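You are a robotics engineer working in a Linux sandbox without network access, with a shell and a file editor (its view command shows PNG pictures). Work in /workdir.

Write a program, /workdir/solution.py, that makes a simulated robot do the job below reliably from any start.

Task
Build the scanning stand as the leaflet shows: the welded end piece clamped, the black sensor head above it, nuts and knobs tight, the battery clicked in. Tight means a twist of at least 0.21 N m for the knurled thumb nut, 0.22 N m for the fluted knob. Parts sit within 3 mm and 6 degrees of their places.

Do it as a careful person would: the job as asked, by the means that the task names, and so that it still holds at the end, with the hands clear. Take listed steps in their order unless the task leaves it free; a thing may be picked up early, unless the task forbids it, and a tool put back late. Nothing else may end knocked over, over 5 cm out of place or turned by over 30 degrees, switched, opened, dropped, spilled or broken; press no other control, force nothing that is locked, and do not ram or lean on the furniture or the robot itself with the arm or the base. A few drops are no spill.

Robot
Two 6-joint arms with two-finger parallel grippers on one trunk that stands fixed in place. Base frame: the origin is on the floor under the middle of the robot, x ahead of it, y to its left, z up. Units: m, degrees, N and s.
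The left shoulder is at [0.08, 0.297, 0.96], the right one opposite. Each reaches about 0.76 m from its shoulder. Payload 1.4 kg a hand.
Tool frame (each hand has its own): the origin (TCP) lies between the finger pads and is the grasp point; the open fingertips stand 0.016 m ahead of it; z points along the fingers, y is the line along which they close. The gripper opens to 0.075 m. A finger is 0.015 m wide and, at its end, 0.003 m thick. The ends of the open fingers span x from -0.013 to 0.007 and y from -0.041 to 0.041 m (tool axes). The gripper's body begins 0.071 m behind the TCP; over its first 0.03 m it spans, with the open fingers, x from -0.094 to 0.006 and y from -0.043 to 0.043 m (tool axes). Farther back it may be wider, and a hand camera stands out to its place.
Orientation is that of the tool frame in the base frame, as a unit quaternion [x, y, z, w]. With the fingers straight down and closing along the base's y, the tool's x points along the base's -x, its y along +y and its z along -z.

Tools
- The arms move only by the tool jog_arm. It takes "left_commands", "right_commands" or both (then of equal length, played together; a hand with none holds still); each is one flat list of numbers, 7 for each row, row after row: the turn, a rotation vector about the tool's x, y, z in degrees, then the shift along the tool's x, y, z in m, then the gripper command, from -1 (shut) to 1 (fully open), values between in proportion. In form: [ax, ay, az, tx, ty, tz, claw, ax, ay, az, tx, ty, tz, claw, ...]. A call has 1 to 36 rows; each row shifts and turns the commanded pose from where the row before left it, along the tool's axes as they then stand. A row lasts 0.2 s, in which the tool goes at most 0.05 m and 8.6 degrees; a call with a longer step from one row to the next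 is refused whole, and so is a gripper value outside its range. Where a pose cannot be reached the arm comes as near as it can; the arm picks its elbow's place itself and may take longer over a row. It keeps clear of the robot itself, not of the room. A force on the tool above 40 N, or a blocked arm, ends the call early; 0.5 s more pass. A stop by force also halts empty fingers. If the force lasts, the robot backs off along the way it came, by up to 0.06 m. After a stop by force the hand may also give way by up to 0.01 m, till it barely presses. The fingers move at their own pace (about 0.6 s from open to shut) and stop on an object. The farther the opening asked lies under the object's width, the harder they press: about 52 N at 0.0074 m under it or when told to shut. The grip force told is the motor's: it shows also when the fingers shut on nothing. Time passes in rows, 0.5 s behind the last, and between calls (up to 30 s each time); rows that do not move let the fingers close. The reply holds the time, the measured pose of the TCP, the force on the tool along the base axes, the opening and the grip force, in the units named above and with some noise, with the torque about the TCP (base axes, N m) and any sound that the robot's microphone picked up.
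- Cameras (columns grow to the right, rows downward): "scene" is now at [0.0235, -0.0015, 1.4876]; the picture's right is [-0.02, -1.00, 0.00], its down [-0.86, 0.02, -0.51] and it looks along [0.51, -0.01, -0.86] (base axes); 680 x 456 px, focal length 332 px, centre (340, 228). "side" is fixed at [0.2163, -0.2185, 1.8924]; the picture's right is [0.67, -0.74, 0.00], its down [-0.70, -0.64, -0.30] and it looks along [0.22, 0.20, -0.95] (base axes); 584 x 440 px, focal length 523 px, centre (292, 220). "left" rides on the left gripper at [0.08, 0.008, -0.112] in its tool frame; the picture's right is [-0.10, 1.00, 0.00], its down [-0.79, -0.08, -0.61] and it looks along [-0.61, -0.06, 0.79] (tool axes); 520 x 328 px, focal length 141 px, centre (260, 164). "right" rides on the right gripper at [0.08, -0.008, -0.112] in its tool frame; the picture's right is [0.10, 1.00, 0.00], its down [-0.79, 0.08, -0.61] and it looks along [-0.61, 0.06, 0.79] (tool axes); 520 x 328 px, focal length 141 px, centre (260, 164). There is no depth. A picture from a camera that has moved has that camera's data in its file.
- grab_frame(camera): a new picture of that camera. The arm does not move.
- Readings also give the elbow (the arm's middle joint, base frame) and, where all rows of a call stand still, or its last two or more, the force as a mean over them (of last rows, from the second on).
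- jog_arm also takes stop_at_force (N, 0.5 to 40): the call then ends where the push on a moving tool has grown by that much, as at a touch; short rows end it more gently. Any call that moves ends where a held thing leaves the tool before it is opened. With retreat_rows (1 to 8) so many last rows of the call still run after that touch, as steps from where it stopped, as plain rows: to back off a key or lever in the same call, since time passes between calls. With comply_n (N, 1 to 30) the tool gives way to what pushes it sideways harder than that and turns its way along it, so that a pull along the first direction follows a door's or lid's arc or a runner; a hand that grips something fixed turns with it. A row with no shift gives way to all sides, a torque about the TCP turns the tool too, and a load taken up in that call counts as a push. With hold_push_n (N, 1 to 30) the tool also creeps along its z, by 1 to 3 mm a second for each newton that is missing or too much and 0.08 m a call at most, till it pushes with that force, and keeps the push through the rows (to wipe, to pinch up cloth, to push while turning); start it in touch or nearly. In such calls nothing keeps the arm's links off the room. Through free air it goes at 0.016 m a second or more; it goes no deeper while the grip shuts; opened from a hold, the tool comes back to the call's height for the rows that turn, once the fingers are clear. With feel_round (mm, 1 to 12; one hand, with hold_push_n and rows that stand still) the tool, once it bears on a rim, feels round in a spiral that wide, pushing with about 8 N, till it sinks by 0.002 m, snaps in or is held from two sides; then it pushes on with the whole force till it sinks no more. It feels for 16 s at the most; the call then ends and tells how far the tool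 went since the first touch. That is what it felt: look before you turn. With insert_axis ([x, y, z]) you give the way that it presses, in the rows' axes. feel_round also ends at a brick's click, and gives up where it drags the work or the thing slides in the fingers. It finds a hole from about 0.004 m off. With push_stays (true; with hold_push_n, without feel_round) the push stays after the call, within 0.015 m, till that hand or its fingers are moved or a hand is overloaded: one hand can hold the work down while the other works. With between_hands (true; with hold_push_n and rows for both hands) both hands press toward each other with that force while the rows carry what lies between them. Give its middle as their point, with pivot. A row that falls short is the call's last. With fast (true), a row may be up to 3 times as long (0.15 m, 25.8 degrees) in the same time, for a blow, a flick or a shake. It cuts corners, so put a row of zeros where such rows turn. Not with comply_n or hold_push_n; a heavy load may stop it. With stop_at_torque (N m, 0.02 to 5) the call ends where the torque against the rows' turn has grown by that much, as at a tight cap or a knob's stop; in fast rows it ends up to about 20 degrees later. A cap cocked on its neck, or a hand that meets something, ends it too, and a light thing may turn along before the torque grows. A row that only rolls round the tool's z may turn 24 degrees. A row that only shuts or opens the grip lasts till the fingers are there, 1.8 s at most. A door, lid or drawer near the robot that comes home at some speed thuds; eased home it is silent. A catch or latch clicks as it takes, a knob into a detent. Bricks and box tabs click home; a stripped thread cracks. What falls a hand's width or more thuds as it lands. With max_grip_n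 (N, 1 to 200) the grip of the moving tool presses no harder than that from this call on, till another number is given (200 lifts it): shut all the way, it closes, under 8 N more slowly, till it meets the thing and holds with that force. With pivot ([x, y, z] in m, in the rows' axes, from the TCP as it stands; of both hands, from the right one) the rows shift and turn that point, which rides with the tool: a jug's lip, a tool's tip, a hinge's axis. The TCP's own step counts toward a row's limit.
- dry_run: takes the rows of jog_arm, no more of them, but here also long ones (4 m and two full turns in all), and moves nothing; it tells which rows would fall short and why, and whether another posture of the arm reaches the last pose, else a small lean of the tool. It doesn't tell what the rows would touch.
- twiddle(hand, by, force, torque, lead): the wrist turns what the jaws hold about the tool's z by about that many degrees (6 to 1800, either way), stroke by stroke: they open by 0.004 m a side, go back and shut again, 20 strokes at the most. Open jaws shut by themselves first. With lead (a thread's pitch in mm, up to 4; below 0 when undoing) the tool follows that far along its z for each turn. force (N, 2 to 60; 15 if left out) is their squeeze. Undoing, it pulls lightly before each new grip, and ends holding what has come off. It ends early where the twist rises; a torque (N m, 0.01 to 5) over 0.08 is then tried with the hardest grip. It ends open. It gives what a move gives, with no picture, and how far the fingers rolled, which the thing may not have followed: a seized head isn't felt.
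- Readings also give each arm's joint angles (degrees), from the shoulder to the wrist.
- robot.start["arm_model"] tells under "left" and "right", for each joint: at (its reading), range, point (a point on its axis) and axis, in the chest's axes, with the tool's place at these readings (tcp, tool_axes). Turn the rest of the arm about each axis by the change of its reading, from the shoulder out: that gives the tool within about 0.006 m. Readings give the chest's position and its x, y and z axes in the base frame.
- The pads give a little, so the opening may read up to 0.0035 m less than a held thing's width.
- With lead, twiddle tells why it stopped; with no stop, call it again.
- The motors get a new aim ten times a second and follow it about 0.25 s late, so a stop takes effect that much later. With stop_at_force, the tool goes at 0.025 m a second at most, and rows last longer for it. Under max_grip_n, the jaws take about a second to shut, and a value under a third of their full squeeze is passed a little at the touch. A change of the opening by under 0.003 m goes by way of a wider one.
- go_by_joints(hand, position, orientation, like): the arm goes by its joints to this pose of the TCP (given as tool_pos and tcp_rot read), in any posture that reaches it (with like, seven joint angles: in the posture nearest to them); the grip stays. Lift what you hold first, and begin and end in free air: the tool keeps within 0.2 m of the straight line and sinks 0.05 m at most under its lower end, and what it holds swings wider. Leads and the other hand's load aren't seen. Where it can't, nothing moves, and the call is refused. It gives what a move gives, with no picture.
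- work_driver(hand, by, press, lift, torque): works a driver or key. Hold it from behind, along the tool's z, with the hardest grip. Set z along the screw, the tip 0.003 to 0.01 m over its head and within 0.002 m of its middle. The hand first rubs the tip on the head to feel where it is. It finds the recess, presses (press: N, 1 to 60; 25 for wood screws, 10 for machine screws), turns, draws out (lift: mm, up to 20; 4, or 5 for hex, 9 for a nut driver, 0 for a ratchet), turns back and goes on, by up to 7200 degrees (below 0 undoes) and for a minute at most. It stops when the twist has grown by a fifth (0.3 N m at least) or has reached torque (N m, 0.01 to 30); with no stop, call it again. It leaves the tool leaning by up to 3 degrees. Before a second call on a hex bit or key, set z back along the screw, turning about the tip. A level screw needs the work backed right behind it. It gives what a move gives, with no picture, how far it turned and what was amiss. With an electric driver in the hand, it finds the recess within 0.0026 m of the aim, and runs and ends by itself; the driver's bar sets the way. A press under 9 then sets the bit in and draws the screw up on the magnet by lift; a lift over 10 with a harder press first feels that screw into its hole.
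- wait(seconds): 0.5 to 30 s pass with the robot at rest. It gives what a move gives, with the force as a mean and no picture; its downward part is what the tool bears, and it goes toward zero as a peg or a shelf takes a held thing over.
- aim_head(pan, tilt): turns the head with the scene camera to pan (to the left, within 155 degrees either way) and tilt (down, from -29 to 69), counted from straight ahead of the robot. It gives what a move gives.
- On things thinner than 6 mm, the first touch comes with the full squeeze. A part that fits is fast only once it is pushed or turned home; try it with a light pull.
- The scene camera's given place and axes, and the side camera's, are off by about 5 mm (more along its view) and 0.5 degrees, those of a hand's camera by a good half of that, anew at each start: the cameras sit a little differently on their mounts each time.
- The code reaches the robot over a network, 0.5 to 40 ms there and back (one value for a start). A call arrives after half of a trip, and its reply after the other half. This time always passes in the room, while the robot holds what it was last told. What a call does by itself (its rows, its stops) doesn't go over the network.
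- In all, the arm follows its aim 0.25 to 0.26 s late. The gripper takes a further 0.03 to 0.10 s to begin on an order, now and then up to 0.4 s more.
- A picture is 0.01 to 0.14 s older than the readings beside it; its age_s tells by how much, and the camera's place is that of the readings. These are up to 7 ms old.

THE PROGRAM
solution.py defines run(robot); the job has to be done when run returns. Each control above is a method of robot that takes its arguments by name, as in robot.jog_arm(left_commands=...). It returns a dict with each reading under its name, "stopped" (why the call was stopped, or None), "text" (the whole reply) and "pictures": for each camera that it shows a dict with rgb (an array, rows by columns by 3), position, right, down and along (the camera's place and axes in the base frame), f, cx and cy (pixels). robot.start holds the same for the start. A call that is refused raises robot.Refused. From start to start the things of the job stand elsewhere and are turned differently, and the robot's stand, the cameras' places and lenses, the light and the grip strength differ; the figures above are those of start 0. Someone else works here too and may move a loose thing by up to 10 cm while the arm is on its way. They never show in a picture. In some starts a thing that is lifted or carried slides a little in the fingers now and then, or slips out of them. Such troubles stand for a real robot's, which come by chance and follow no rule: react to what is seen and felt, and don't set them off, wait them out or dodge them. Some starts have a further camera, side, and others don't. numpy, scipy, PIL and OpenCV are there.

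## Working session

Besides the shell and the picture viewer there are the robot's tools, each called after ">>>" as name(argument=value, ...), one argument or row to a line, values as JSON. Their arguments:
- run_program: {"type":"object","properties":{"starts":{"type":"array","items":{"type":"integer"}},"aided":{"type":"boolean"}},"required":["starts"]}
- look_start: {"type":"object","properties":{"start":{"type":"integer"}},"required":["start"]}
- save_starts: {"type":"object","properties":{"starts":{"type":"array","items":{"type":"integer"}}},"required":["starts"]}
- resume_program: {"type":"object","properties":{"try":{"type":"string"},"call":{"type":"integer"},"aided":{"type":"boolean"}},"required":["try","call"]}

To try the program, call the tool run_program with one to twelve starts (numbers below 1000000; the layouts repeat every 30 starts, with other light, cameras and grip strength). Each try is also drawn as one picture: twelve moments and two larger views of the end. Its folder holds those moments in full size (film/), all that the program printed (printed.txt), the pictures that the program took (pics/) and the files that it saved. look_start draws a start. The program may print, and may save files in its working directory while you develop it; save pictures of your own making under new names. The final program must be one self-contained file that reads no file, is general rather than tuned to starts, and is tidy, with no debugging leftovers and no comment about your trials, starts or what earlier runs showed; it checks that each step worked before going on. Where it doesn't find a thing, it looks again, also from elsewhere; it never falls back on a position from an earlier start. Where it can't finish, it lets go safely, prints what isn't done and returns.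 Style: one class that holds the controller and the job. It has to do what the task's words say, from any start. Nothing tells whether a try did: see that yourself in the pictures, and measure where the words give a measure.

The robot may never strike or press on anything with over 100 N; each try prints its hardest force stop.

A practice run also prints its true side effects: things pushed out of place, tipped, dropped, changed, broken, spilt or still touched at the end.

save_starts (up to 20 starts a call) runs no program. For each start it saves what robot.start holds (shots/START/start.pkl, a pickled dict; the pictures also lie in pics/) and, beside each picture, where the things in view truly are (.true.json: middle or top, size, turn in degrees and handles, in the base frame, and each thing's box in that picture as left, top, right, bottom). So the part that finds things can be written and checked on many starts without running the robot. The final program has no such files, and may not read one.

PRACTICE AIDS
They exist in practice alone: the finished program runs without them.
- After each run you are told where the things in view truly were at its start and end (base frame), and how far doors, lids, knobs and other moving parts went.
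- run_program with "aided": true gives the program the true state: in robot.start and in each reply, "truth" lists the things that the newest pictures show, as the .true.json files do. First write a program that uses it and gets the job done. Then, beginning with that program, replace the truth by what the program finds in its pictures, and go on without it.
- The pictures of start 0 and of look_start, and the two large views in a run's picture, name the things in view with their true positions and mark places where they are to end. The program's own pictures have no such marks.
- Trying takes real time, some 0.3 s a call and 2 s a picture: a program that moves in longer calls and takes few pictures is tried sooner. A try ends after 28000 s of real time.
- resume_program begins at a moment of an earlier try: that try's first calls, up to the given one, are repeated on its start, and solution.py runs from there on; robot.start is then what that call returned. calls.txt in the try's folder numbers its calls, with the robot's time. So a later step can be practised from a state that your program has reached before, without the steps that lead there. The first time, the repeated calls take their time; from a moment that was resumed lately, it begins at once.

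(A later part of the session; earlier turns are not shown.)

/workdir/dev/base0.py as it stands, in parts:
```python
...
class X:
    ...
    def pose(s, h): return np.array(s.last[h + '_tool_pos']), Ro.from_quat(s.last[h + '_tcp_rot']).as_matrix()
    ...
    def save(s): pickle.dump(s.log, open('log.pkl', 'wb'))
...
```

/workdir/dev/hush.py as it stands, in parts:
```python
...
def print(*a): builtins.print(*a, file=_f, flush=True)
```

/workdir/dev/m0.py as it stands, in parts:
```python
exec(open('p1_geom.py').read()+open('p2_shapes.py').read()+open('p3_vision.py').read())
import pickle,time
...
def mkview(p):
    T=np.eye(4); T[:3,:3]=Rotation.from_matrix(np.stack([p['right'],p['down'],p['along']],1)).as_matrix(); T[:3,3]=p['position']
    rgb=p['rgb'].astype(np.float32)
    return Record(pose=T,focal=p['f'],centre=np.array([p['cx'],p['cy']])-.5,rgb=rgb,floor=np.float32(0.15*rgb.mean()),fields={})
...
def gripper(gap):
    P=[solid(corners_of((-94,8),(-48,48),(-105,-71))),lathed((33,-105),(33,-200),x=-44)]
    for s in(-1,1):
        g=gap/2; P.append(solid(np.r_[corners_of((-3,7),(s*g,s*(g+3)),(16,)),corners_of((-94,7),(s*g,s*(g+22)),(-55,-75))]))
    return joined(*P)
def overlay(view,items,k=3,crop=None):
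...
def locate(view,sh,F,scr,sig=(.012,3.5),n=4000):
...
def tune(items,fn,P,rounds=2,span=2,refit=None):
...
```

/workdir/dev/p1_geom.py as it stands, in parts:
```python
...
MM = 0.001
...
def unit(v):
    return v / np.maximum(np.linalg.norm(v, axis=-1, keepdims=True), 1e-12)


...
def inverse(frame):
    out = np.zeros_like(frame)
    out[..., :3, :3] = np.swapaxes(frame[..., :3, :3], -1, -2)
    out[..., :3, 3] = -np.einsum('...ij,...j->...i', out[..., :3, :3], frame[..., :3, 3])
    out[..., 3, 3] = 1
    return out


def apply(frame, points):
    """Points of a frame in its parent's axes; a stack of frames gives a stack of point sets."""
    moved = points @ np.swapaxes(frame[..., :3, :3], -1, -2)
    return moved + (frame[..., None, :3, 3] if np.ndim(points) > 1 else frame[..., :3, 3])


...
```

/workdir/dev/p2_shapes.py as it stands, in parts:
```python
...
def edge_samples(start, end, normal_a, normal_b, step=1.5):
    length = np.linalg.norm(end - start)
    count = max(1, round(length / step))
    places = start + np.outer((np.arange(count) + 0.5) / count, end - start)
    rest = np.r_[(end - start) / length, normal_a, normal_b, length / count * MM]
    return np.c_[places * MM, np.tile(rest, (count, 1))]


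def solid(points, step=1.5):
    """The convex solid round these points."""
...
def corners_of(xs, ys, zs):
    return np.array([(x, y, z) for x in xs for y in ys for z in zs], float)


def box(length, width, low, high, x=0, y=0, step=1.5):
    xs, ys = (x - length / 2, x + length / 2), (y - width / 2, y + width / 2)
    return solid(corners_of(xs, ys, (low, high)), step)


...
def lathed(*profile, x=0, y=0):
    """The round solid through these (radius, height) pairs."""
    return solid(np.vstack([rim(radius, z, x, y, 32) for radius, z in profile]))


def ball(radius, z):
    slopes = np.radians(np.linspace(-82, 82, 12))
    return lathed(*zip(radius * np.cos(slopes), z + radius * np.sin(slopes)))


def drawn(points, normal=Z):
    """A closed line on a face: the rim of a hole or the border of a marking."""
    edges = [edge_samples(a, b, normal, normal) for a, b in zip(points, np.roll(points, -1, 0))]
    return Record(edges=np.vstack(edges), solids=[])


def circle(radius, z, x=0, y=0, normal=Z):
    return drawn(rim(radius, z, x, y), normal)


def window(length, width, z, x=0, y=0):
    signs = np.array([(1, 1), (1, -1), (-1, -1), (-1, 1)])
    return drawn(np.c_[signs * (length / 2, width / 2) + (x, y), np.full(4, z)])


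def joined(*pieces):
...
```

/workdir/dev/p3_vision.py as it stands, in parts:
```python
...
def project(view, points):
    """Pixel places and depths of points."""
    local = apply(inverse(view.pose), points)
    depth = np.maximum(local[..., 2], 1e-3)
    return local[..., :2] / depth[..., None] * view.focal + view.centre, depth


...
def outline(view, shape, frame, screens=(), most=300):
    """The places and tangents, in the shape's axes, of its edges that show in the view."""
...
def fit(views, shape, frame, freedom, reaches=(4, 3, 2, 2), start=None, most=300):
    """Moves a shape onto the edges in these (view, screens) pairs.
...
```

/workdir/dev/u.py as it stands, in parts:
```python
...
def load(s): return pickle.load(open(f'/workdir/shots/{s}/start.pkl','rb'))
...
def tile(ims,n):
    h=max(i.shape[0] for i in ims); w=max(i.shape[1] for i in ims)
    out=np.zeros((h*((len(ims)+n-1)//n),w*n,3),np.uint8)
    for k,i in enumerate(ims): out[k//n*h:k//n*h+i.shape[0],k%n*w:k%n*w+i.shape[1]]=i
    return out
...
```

View /workdir/v/a.png

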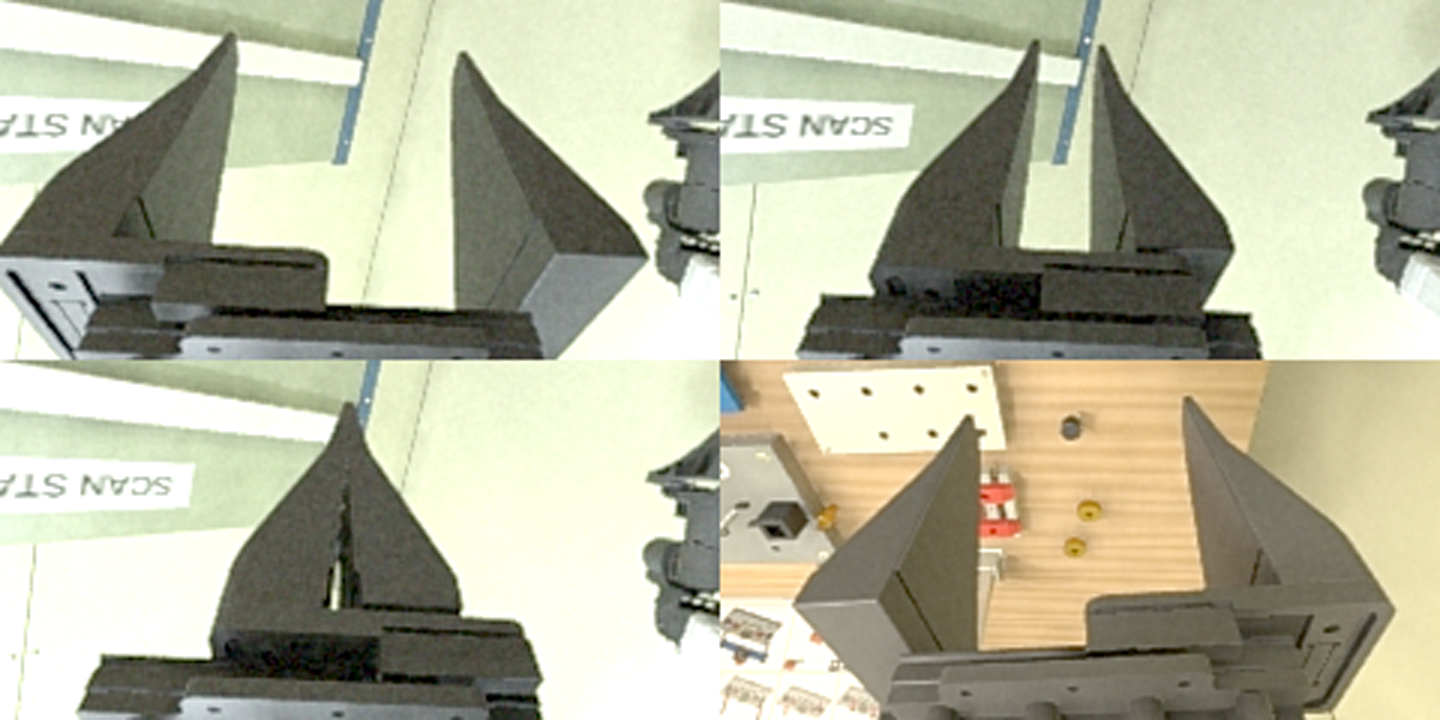

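```bash
cd /workdir/dev && python3 - <<'EOF'
s=open('p2_shapes.py').read()
s=s.replace('''def drawn(points, normal=Z):
    """A closed line on a face: the rim of a hole or the border of a marking."""
    edges = [edge_samples(a, b, normal, normal) for a, b in zip(points, np.roll(points, -1, 0))]
    return Record(edges=np.vstack(edges), solids=[])
''','''def drawn(points, normal=Z, closed=True):
    """A line on a face: the rim of a hole or the border of a marking."""
    points = np.asarray(points, float)
    ends = np.roll(points, -1, 0) if closed else points[1:]
    edges = [edge_samples(a, b, normal, normal) for a, b in zip(points, ends)]
    return Record(edges=np.vstack(edges), solids=[])
''')
open('p2_shapes.py','w').write(s)
EOF
cat > an7.py <<'EOF'
from m0 import *
it=[];Ms={'left':[],'right':[]}
for s in range(30):
    d=u.load(s)
    for h in Ms:
        v=mkview(d['pictures'][h]); T=pose(d[h+'_tool_pos'],Rotation.from_quat(d[h+'_tcp_rot']).as_rotvec(degrees=True)); v.pose=inverse(T)@v.pose; Ms[h].append(v.pose); it.append((v,np.eye(4),[]))
for h in Ms: M=np.mean(Ms[h],0); print(h,(M[:3,3]*1000).tolist(),Rotation.from_matrix(M[:3,:3]).as_rotvec(degrees=True).tolist(),M[:3,2].tolist())
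def fing(t0,t1,t2,t3,b0,b1,b2,tip,g=37.5):
    return joined(box(.1,.1,0,.1),*[drawn([(6.5,s*(g+t3),-50),(6.5,s*(g+t2),-34),(6.5,s*(g+t1),-8),(6.5,s*(g+t0),tip),(6.5,s*g,tip),(-b0,s*g,10),(-b1,s*g,-10),(-b2,s*g,-28)],unit(np.array([.6,0,-.8])),False) for s in(-1,1)])
B=np.eye(6)*[.003,.003,.003,.3,.3,.3]
P=dict(t0=2,t1=9,t2=21,t3=25,b0=4,b1=22,b2=38,tip=16)
F=[np.eye(4)]
for r in range(4):
    F=[fit([(v,[])],fing(**P),np.eye(4),B,(8,6,4,3,2,2)) for v,_,_ in it]; a=np.array([B@f.amounts for f in F])*[1e3,1e3,1e3,1,1,1]; print(a.mean(0),a.std(0),np.mean([f.found for f in F]))
    m=a.mean(0); P=tune([(v,f.pose@inverse(pose(m[:3]*MM,m[3:])),[]) for (v,_,_),f in zip(it,F)][:24],fing,P,2,3 if r<2 else 1.2)
u.save('a',u.tile([overlay(it[i][0],[(fing(**P),F[i].pose,[])],4)[540:880,560:1520] for i in (6,9)],1))
EOF
cat > an8.py <<'EOF'
from m0 import *
L=pickle.load(open('../runs/005_start0/log.pkl','rb'))
def button(r=10,s=4.7,h=14): return joined(lathed((s,0),(s,h)),lathed((r,h),(r,28)))
def pin(s=4.7,h=14,r=8,c=28,p=4,k=36,t=2): return joined(lathed((s,0),(s,h)),lathed((r,h),(r,c)),lathed((p,c),(p,k),(t,41)))
def target(s=4.7,h=14,r=7.5,c=24,n=4,R=12): return joined(lathed((s,0),(s,h)),lathed((r,h),(r,c)),lathed((n,c),(n,34)),ball(R,44))
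def nut(r=13.7,h=16,i=4): return joined(lathed((r,0),(r,h)),circle(i,h))
def knob(s=8,h=7,r=17,c=18,t=22,m=11): return joined(lathed((s,0),(s,h)),lathed((r,h),(r,c),(m,t-1.5),(3,t)))
def battery(a=42,b=30,h=28): return joined(box(a,b,0,h))
def head(l=16,h=15,c=73,a=50,b=38,w=3,f=21): return joined(lathed((l,0),(l,h)),box(80,50,h,f),box(79,49,f,c),box(a,b,c,81),window(a-2*w,b-2*w,81))
def piece(t=3,a=60,b=40,w=3,x=50,y=27,r=4.5,o=5): return joined(box(130,80,0,t),box(a,b,t,43,y=o-5),window(a-2*w,b-2*w,43,y=o-5),circle(r,t,x,-y),circle(r,t,-x,-y))
def clamp(u=16,e=10,k=15,n=21,w=7,x=3,r=4.5,s=1): return joined(solid(np.r_[corners_of((-27*s,k*s),(-11,11),(u,27)),corners_of((27*s,),(-w,w),(u,n))]),box(e,22,0,u,x=s*(-27+e/2)),circle(r,27,-x*s))
def post(h=152,r=3.8): return joined(box(18,18,20,h),lathed((r,h),(r,173)))
def bridge(t=10,x=43,a=4,b=40,R=18,r=4.5): return joined(box(324,56,0,t,step=3),circle(R,t),*[p for s in(-1,1) for p in(box(a,b,t,16,x*s),circle(r,t,148*s))])
def vis(l):
    v=mkview(l['pic']); T=pose(l['rd'][l['cam']+'_tool_pos'],Rotation.from_quat(l['rd'][l['cam']+'_tcp_rot']).as_rotvec(degrees=True)); return v,[(gripper(75),T)]
import inspect,sys
L4=pickle.load(open('../runs/004_start0/log.pkl','rb'))
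J=[(pin,[(L[26],(.342,.188),0)]),(target,[(L[25],(.515,.303),0),(L[27],(.515,.303),0)]),(knob,[(L[11],(.566,-.292),0),(L[12],(.566,-.292),0)]),(battery,[(L[13],(.682,-.297),104),(L[14],(.682,-.297),104)]),
(head,[(L[i],(.333,-.239),9) for i in(15,16,17)]),(piece,[(L[i],(.46,-.42),52) for i in(9,10)]),(clamp,[(L[i],(.463,.375),90) for i in(27,28)]),(post,[(L[i],(.595,.286),0) for i in(30,29)]),(button,[(L[30],(.553,.239),0),(L[26],(.499,.181),0)]),(bridge,[(L[31],(.326,0),90)])]
ims=[]
for fn,obs in J:
    P={k:p.default for k,p in inspect.signature(fn).parameters.items() if k!='s' or fn is not clamp}; it=[]
    for l,xy,yaw in obs:
        v,scr=vis(l); r=locate(v,fn(),pose((*xy,.74+.014*(fn is bridge)),(0,0,yaw)),scr,(.008,3)); it.append((v,r.pose,scr))
    print(fn.__name__,end=' '); P=tune(it,fn,P,4,2,np.eye(6)*[.003,.003,.003,1,1,1])
    for v,fr,scr in it:
        sh=fn(**P); c=apply(fr,sh.middle); px=project(v,apply(fr,outline(v,sh,fr,scr)[0]))[0]; w=np.ptp(px,axis=0).max()*1.25; k=300/w
        im=overlay(v,[(sh,fr,scr)],k); m=(px.min(0)+px.max(0))/2*k; ims.append(cv2.getRectSubPix(im,(300,300),(int(m[0])+.5,int(m[1])+.5)))
u.save('b',u.tile(ims,5))
EOF
rm -f ../v/*; python3 an7.py > o7.txt & python3 an8.py; wait; cat o7.txt
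```

```text
pin {'s': 5.08, 'h': 14.75, 'r': 8.0, 'c': 27.88, 'p': 4.12, 'k': 34.38, 't': 2.5}
target {'s': 4.58, 'h': 14.0, 'r': 7.5, 'c': 26.0, 'n': 4.25, 'R': 12.0}
knob {'s': 1.5, 'h': 7.0, 'r': 17.0, 'c': 17.88, 't': 22.0, 'm': 11.5}
battery {'a': 42.12, 'b': 30.0, 'h': 28.0}
head {'l': 14.38, 'h': 15.5, 'c': 73.0, 'a': 50.0, 'b': 38.0, 'w': 3.0, 'f': 21.0}
piece {'t': 2.5, 'a': 59.75, 'b': 40.0, 'w': 2.0, 'x': 49.0, 'y': 29.0, 'r': 4.0, 'o': 5.0}
clamp {'u': 16.75, 'e': 10.0, 'k': 15.88, 'n': 22.5, 'w': 8.88, 'x': 3.0, 'r': 4.5}
post {'h': 151.88, 'r': 3.8}
button {'r': 10.0, 's': 3.2, 'h': 15.0}
bridge {'t': 10.0, 'x': 43.0, 'a': 6.12, 'b': 39.5, 'R': 18.0, 'r': 3.62}
left [80.08360035088337, 7.8629469994212045, -110.89436311218589] [-28.445338641552258, -31.36551597132336, 91.76728583341219] [-0.6091897414379149, -0.059658604644885836, 0.7907756935519346]
right [80.10764931080828, -7.783325812663671, -111.74803466427205] [-30.54795030825527, -27.7448520770334, 81.12536661744372] [-0.6092407460266299, 0.059048485468154034, 0.79078223809681]
[-2.95 -0.13 -0.61  0.03 -0.00 -0.02] [ 2.40  1.85  2.80  0.15  0.04  0.11] 0.7645122077384646
{'t0': 2.0, 't1': 6.0, 't2': 17.25, 't3': 22.75, 'b0': 7.75, 'b1': 24.25, 'b2': 34.44, 'tip': 15.44}
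[-0.36 -0.17 -0.19  0.05  0.14 -0.02] [ 2.63  1.94  2.96  0.12  0.06  0.07] 0.9539955279394936
{'t0': 2.19, 't1': 6.0, 't2': 15.94, 't3': 22.94, 'b0': 9.81, 'b1': 23.88, 'b2': 35.0, 'tip': 14.5}
[ 0.04 -0.16  0.09  0.05  0.06 -0.02] [ 2.63  1.94  2.99  0.13  0.09  0.07] 0.9707667313529381
{'t0': 2.57, 't1': 5.92, 't2': 15.94, 't3': 22.87, 'b0': 10.11, 'b1': 23.95, 'b2': 34.92, 'tip': 13.9}
[ 0.00 -0.16  0.08  0.05 -0.02 -0.02] [ 2.62  1.95  2.99  0.13  0.08  0.07] 0.9679259145444159
{'t0': 2.57, 't1': 5.92, 't2': 16.02, 't3': 22.95, 'b0': 10.11, 'b1': 24.02, 'b2': 35.22, 'tip': 14.2}
```

View /workdir/v/b.png

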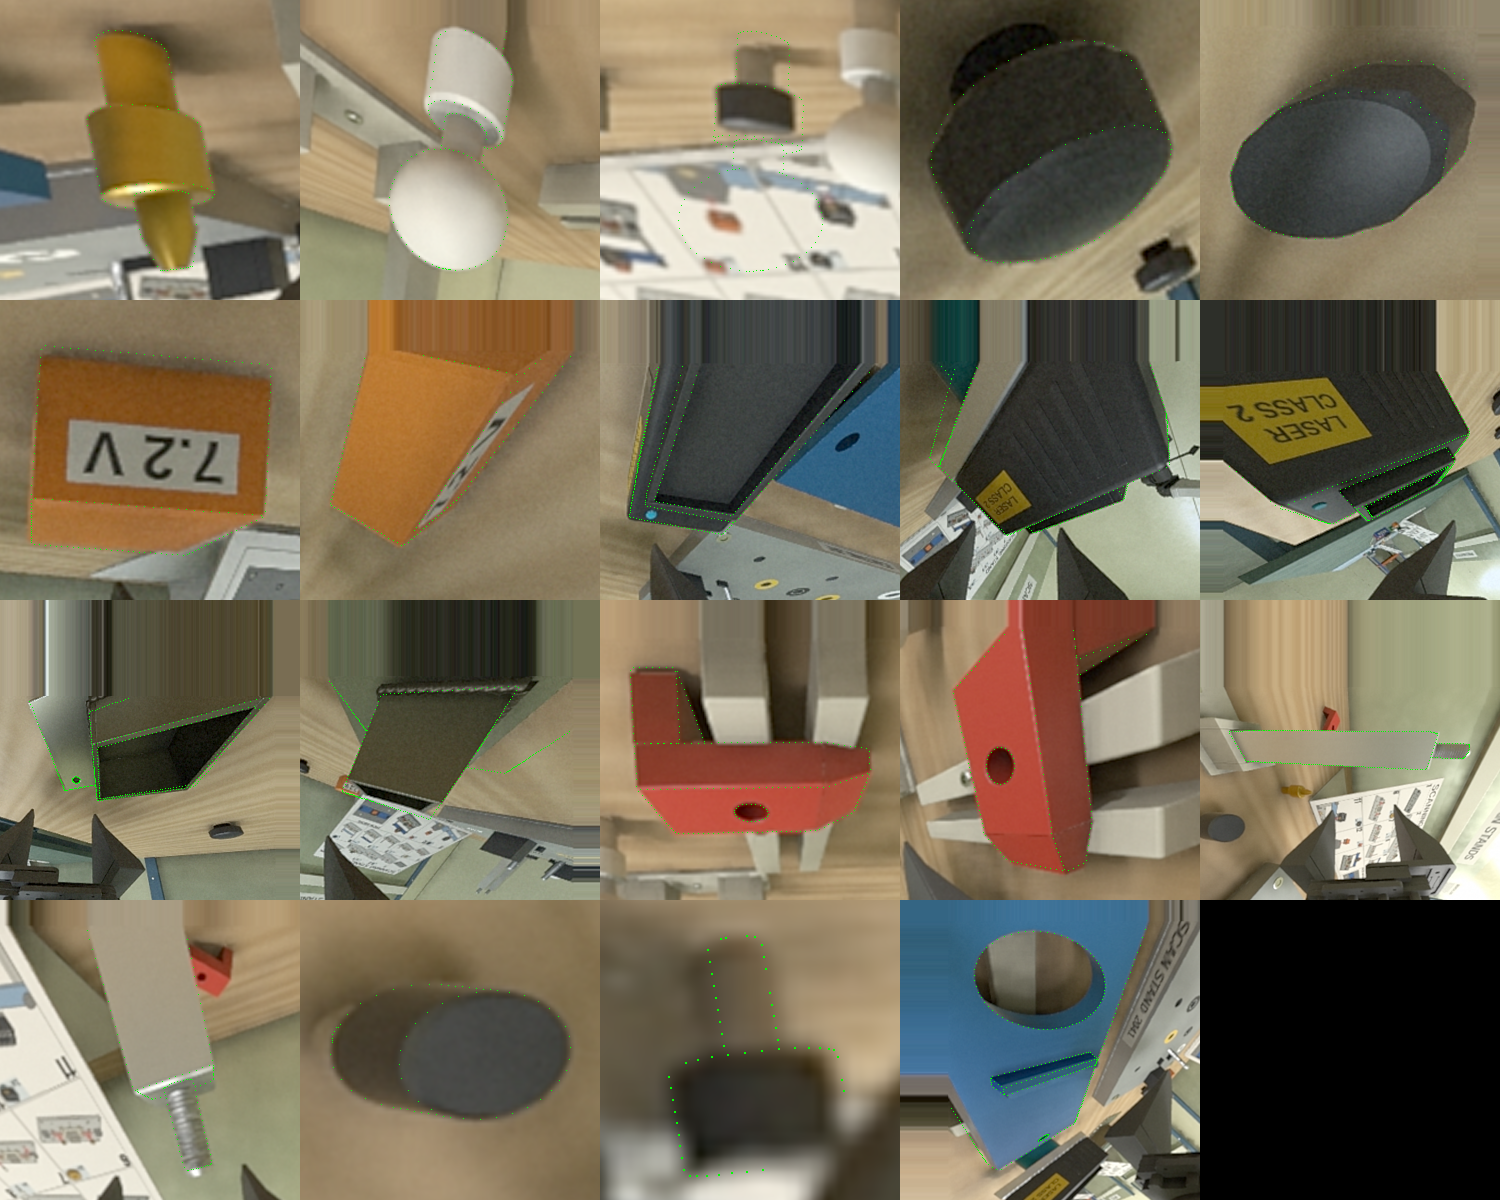

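```bash
cd /workdir && ls && ls dev runs
```

```text
dev
pics
runs
shots
solution.py
start0
v
dev:
an1.py
an2.py
an3.py
an4.py
an5.py
an6.py
an7.py
an8.py
avg.py
base0.py
e1.py
e2.py
e3.py
e4.py
hush.py
kin.pkl
leaf.py
m0.py
o3.txt
o5.txt
o7.txt
p1_geom.py
p2_shapes.py
p3_vision.py
u.py

runs:
003_start1
004_start0
005_start0
006_start20
006_start28
006_start3
007_start3
008_start28
008_start3
```

```bash
cd /workdir/dev && cat p1_geom.py p2_shapes.py p3_vision.py
```

```text
"""Builds the scanning stand with two arms, guided by the head and hand cameras.

Poses are 4 x 4 matrices in metres, shapes are written in millimetres, angles in degrees.
"""
from types import SimpleNamespace as Record

import cv2
import numpy as np
from scipy.spatial import ConvexHull
from scipy.spatial.transform import Rotation

MM = 0.001
X, Y, Z = np.eye(3)


# ------------------------------------------------------------------ poses

def unit(v):
    return v / np.maximum(np.linalg.norm(v, axis=-1, keepdims=True), 1e-12)


def pose(shift=(0, 0, 0), turn=(0, 0, 0)):
    """The pose, or stack of poses, with this shift and this rotation vector."""
    shift, turn = np.broadcast_arrays(np.asarray(shift, float), np.asarray(turn, float))
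    out = np.zeros(shift.shape[:-1] + (4, 4))
    turned = Rotation.from_rotvec(np.radians(turn.reshape(-1, 3)))
    out[..., :3, :3] = turned.as_matrix().reshape(shift.shape + (3,))
    out[..., :3, 3] = shift
    out[..., 3, 3] = 1
    return out


def spin(axis, degrees):
    return pose(turn=np.multiply.outer(degrees, axis))


def inverse(frame):
    out = np.zeros_like(frame)
    out[..., :3, :3] = np.swapaxes(frame[..., :3, :3], -1, -2)
    out[..., :3, 3] = -np.einsum('...ij,...j->...i', out[..., :3, :3], frame[..., :3, 3])
    out[..., 3, 3] = 1
    return out


def apply(frame, points):
    """Points of a frame in its parent's axes; a stack of frames gives a stack of point sets."""
    moved = points @ np.swapaxes(frame[..., :3, :3], -1, -2)
    return moved + (frame[..., None, :3, 3] if np.ndim(points) > 1 else frame[..., :3, 3])


def shifted(frame, shift):
    out = frame.copy()
    out[..., :3, 3] += shift
    return out


def about(point, motion):
    """The motion, taken about this point."""
    return pose(point) @ motion @ pose(-np.asarray(point))


def turn_between(start, end):
    """The rotation vector, in the parent's axes, that turns start into end."""
    return Rotation.from_matrix(end[:3, :3] @ start[:3, :3].T).as_rotvec(degrees=True)


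def between(start, end, shares):
    """Poses on the straight way from start to end."""
    out = pose(turn=np.outer(shares, turn_between(start, end))) @ start
    out[:, :3, 3] = start[:3, 3] + np.outer(shares, end[:3, 3] - start[:3, 3])
    return out


def angle(a, b):
    return np.degrees(np.arccos(np.clip(np.sum(unit(a) * unit(b), -1), -1, 1)))


def heading(v):
    return np.degrees(np.arctan2(v[..., 1], v[..., 0]))


# ----------------------------------------------------------------- shapes
# A shape is a set of convex solids and a table of edge samples. Each sample holds its place,
# its tangent, the normals of the two faces that meet there, and the length that it stands for.

def edge_samples(start, end, normal_a, normal_b, step=1.5):
    length = np.linalg.norm(end - start)
    count = max(1, round(length / step))
    places = start + np.outer((np.arange(count) + 0.5) / count, end - start)
    rest = np.r_[(end - start) / length, normal_a, normal_b, length / count * MM]
    return np.c_[places * MM, np.tile(rest, (count, 1))]


def solid(points, step=1.5):
    """The convex solid round these points."""
    points = np.asarray(points, float)
    hull = ConvexHull(points)
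    normals, edges = hull.equations[:, :3], []
    for face, (corners, neighbours) in enumerate(zip(hull.simplices, hull.neighbors)):
        for k, other in enumerate(neighbours):
            if other > face and normals[face] @ normals[other] < 0.9999:
                ends = points[np.delete(corners, k)]
                edges.append(edge_samples(*ends, normals[face], normals[other], step))
    planes = np.unique(hull.equations.round(5), axis=0) * [1, 1, 1, MM]
    return Record(edges=np.vstack(edges), solids=[(points[hull.vertices] * MM, planes)])


def corners_of(xs, ys, zs):
    return np.array([(x, y, z) for x in xs for y in ys for z in zs], float)


def box(length, width, low, high, x=0, y=0, step=1.5):
    xs, ys = (x - length / 2, x + length / 2), (y - width / 2, y + width / 2)
    return solid(corners_of(xs, ys, (low, high)), step)


def rim(radius, z, x=0, y=0, count=24):
    turns = np.arange(count) * 2 * np.pi / count
    radius = radius * 2 / (1 + np.cos(np.pi / count))
    return np.c_[x + radius * np.cos(turns), y + radius * np.sin(turns), np.full(count, z)]


def lathed(*profile, x=0, y=0):
    """The round solid through these (radius, height) pairs."""
    return solid(np.vstack([rim(radius, z, x, y, 32) for radius, z in profile]))


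def ball(radius, z):
    slopes = np.radians(np.linspace(-82, 82, 12))
    return lathed(*zip(radius * np.cos(slopes), z + radius * np.sin(slopes)))


def drawn(points, normal=Z, closed=True):
    """A line on a face: the rim of a hole or the border of a marking."""
    points = np.asarray(points, float)
    ends = np.roll(points, -1, 0) if closed else points[1:]
    edges = [edge_samples(a, b, normal, normal) for a, b in zip(points, ends)]
    return Record(edges=np.vstack(edges), solids=[])


def circle(radius, z, x=0, y=0, normal=Z):
    return drawn(rim(radius, z, x, y), normal)


def window(length, width, z, x=0, y=0):
    signs = np.array([(1, 1), (1, -1), (-1, -1), (-1, 1)])
    return drawn(np.c_[signs * (length / 2, width / 2) + (x, y), np.full(4, z)])


def joined(*pieces):
    shape = Record(edges=np.vstack([piece.edges for piece in pieces]),
                   solids=[one for piece in pieces for one in piece.solids])
    shape.points = np.vstack([points for points, _ in shape.solids])
    shape.middle = (shape.points.min(0) + shape.points.max(0)) / 2
    shape.radius = np.linalg.norm(shape.points - shape.middle, axis=1).max()
    return shape


# ----------------------------------------------------------------- seeing
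# A view is a picture with its camera's pose, focal length and centre.

def project(view, points):
    """Pixel places and depths of points."""
    local = apply(inverse(view.pose), points)
    depth = np.maximum(local[..., 2], 1e-3)
    return local[..., :2] / depth[..., None] * view.focal + view.centre, depth


def in_picture(view, pixels, border=3):
    size = np.array(view.rgb.shape[1::-1])
    return ((pixels > border) & (pixels < size - 1 - border)).all(-1)


def ray_to_height(view, pixels, height):
    """Where the rays through these pixels meet a level plane."""
    flat = (np.asarray(pixels, float) - view.centre) / view.focal
    rays = np.concatenate([flat, np.ones_like(flat[..., :1])], -1) @ view.pose[:3, :3].T
    eye = view.pose[:3, 3]
    return eye + rays * (height - eye[2]) / np.minimum(rays[..., 2:], -1e-3)


def sample(image, pixels, smooth=cv2.INTER_LINEAR):
    grid = pixels.reshape(-1, pixels.shape[-2], 2).astype(np.float32)
    values = cv2.remap(image, grid, None, smooth, borderMode=cv2.BORDER_REPLICATE)
    return values.reshape(pixels.shape[:-1] + image.shape[2:])


def hidden(eye, points, bodies, margin):
    """Which points lie behind one of these (shape, pose) bodies, grown by the margin."""
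    out = np.zeros(len(points), bool)
    for shape, frame in bodies:
        back = inverse(frame)
        starts, end = apply(back, points), apply(back, eye)
        rays = unit(end - starts)
        for corners, planes in shape.solids:
            middle = corners.mean(0)
            reach = np.linalg.norm(corners - middle, axis=1).max() + abs(margin)
            along = np.maximum(np.sum((middle - starts) * rays, 1), 0)
            miss = np.linalg.norm(starts + rays * along[:, None] - middle, axis=1)
            near = np.flatnonzero((miss < reach) & ~out)
            if len(near):
                first = starts[near] @ planes[:, :3].T + planes[:, 3] - margin
                fall = first - (planes[:, :3] @ end + planes[:, 3] - margin)
                cut = first / np.where(fall == 0, 1e-12, fall)
                enter = np.where(fall >= 0, cut, 0).max(1).clip(0, None)
                leave = np.where(fall < 0, cut, 1).min(1).clip(None, 1)
                out[near] = enter < leave
    return out


def outline(view, shape, frame, screens=(), most=300):
    """The places and tangents, in the shape's axes, of its edges that show in the view."""
    edges, eye = shape.edges, view.pose[:3, 3]
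    to_eye = unit(apply(inverse(frame), eye) - edges[:, :3])
    face_a, face_b = np.sum(to_eye * edges[:, 6:9], 1), np.sum(to_eye * edges[:, 9:12], 1)
    bend = np.sum(edges[:, 6:9] * edges[:, 9:12], 1)
    sharp = (bend < 0.75) | (bend > 0.99995)
    edges = edges[(face_a * face_b < 0) | sharp & (np.minimum(face_a, face_b) > 0.15)]
    points = apply(frame, edges[:, :3])
    pixels, depth = project(view, points)
    ahead = project(view, apply(frame, edges[:, :3] + edges[:, 3:6] * edges[:, 12:]))[0]
    length = np.linalg.norm(ahead - pixels, axis=1) * (in_picture(view, pixels) & (depth > 0.02))
    marks = np.floor(np.cumsum(length) / max(1.0, length.sum() / most))
    picked = np.flatnonzero(np.diff(marks, prepend=0))
    picked = picked[~hidden(eye, points[picked], [(shape, frame)], -0.1 * MM)]
    picked = picked[~hidden(eye, points[picked], screens, 1.5 * MM)]
    return edges[picked, :3], edges[picked, 3:6]


def pixels_and_normals(view, frame, places, tangents):
    pixels = project(view, apply(frame, places))[0]
    along = unit(project(view, apply(frame, places + tangents * 0.1 * MM))[0] - pixels)
    return pixels, np.stack([-along[..., 1], along[..., 0]], -1)


def edge_field(view, blur):
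    """Edge strength from 0 to 1, as a vector at twice the edge's angle, blurred."""
    if blur not in view.fields:
        smooth = np.log(cv2.GaussianBlur(view.rgb, (0, 0), 0.7) + view.floor)
        dx, dy = (cv2.Sobel(smooth, -1, *order, scale=1 / 8) for order in ((1, 0), (0, 1)))
        field = np.dstack([(dx * dx - dy * dy).sum(2), (2 * dx * dy).sum(2)])
        field /= np.linalg.norm(field, axis=2, keepdims=True) + 0.006
        view.fields[blur] = cv2.GaussianBlur(field, (0, 0), blur) if blur else field
    return view.fields[blur]


def edge_support(view, frames, places, tangents, blur=0):
    """How well the outline lies on the picture's edges at each of these poses, up to 1."""
    pixels, normals = pixels_and_normals(view, frames, places, tangents)
    doubled = np.stack([normals[..., 0] ** 2 - normals[..., 1] ** 2,
                        2 * normals[..., 0] * normals[..., 1]], -1)
    agreement = np.sum(sample(edge_field(view, blur), pixels) * doubled, -1)
    return (agreement * in_picture(view, pixels)).mean(-1)


def nearest_edges(view, pixels, normals, reach):
    """For each pixel, the step along its normal to the likeliest edge and that edge's weight."""
    steps = np.arange(-reach - 1, reach + 1.01, 0.5)
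    line = pixels[:, None] + steps[:, None] * normals[:, None]
    aside = normals[:, None, ::-1] * (0.6, -0.6)
    profile = sum(sample(view.rgb, line + k * aside, cv2.INTER_CUBIC) for k in (-1, 1)) / 2
    level = profile.mean(1, keepdims=True) + view.floor
    slope = np.linalg.norm((profile[:, 2:] - profile[:, :-2]) / level, axis=2)
    before, here, after = slope[:, :-2], slope[:, 1:-1], slope[:, 2:]
    steps = steps[2:-2]
    strength = np.where((here >= before) & (here > after), here ** 2 / (here ** 2 + 0.015), 0)
    best = np.argmax(strength * np.exp(-(steps / reach) ** 2), 1)
    at = np.arange(len(best)), best
    curve = np.maximum(2 * here[at] - before[at] - after[at], 1e-6)
    return steps[best] + np.clip(0.25 * (after[at] - before[at]) / curve, -0.5, 0.5), strength[at]


def fit(views, shape, frame, freedom, reaches=(4, 3, 2, 2), start=None, most=300):
    """Moves a shape onto the edges in these (view, screens) pairs.

    The columns of freedom are the motions about the shape's middle, each a shift and a rotation
    vector, by which it may be off frame at one sigma. Returns the pose, the amounts of these
    motions, what the pictures tell about the amounts, and the share of edges that were found.
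    """
    middle = apply(frame, shape.middle)
    amounts = np.zeros(freedom.shape[1]) if start is None else start.copy()
    identity = np.eye(len(amounts))
    told, found, count = 0 * identity, 0.0, 0

    def moved():
        return about(middle, pose(*np.split(freedom @ amounts, 2))) @ frame

    for turn, reach in enumerate(reaches):
        now, rows = moved(), []
        if turn % 2 == 0:
            outlines = [outline(view, shape, now, screens, most) for view, screens in views]
        for (view, _), (places, tangents) in zip(views, outlines):
            if len(places) < 4:
                continue
            pixels, normals = pixels_and_normals(view, now, places, tangents)
            points = apply(now, places)
            pull = np.stack([np.sum((project(view, points + 1e-5 * axis)[0] - pixels) * normals, 1)
                             for axis in (X, Y, Z)], 1) / 1e-5
            lever = np.cross(points - apply(now, shape.middle), pull)
            rows.append(np.column_stack([*nearest_edges(view, pixels, normals, reach),
                                         np.c_[pull, np.radians(lever)] @ freedom]))
        if not rows:
            break
        rows = np.vstack(rows)
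        gaps, strength, effect = rows[:, 0], rows[:, 1], rows[:, 2:]
        step = 0 * amounts
        for width in reach * np.array([0.6, 0.4, 0.25, 0.2]):
            left = gaps - effect @ step
            weight = strength / (1 + (left / width) ** 2) ** 2 / (0.3 * reach) ** 2
            told = effect.T @ (effect * weight[:, None])
            step = np.linalg.solve(told + identity, effect.T @ (weight * gaps) - amounts)
        amounts += step
        count = len(gaps)
        found = np.mean((np.abs(gaps - effect @ step) < 0.8) & (strength > 0.2))
    return Record(pose=moved(), amounts=amounts, told=told, found=found, count=count)
```

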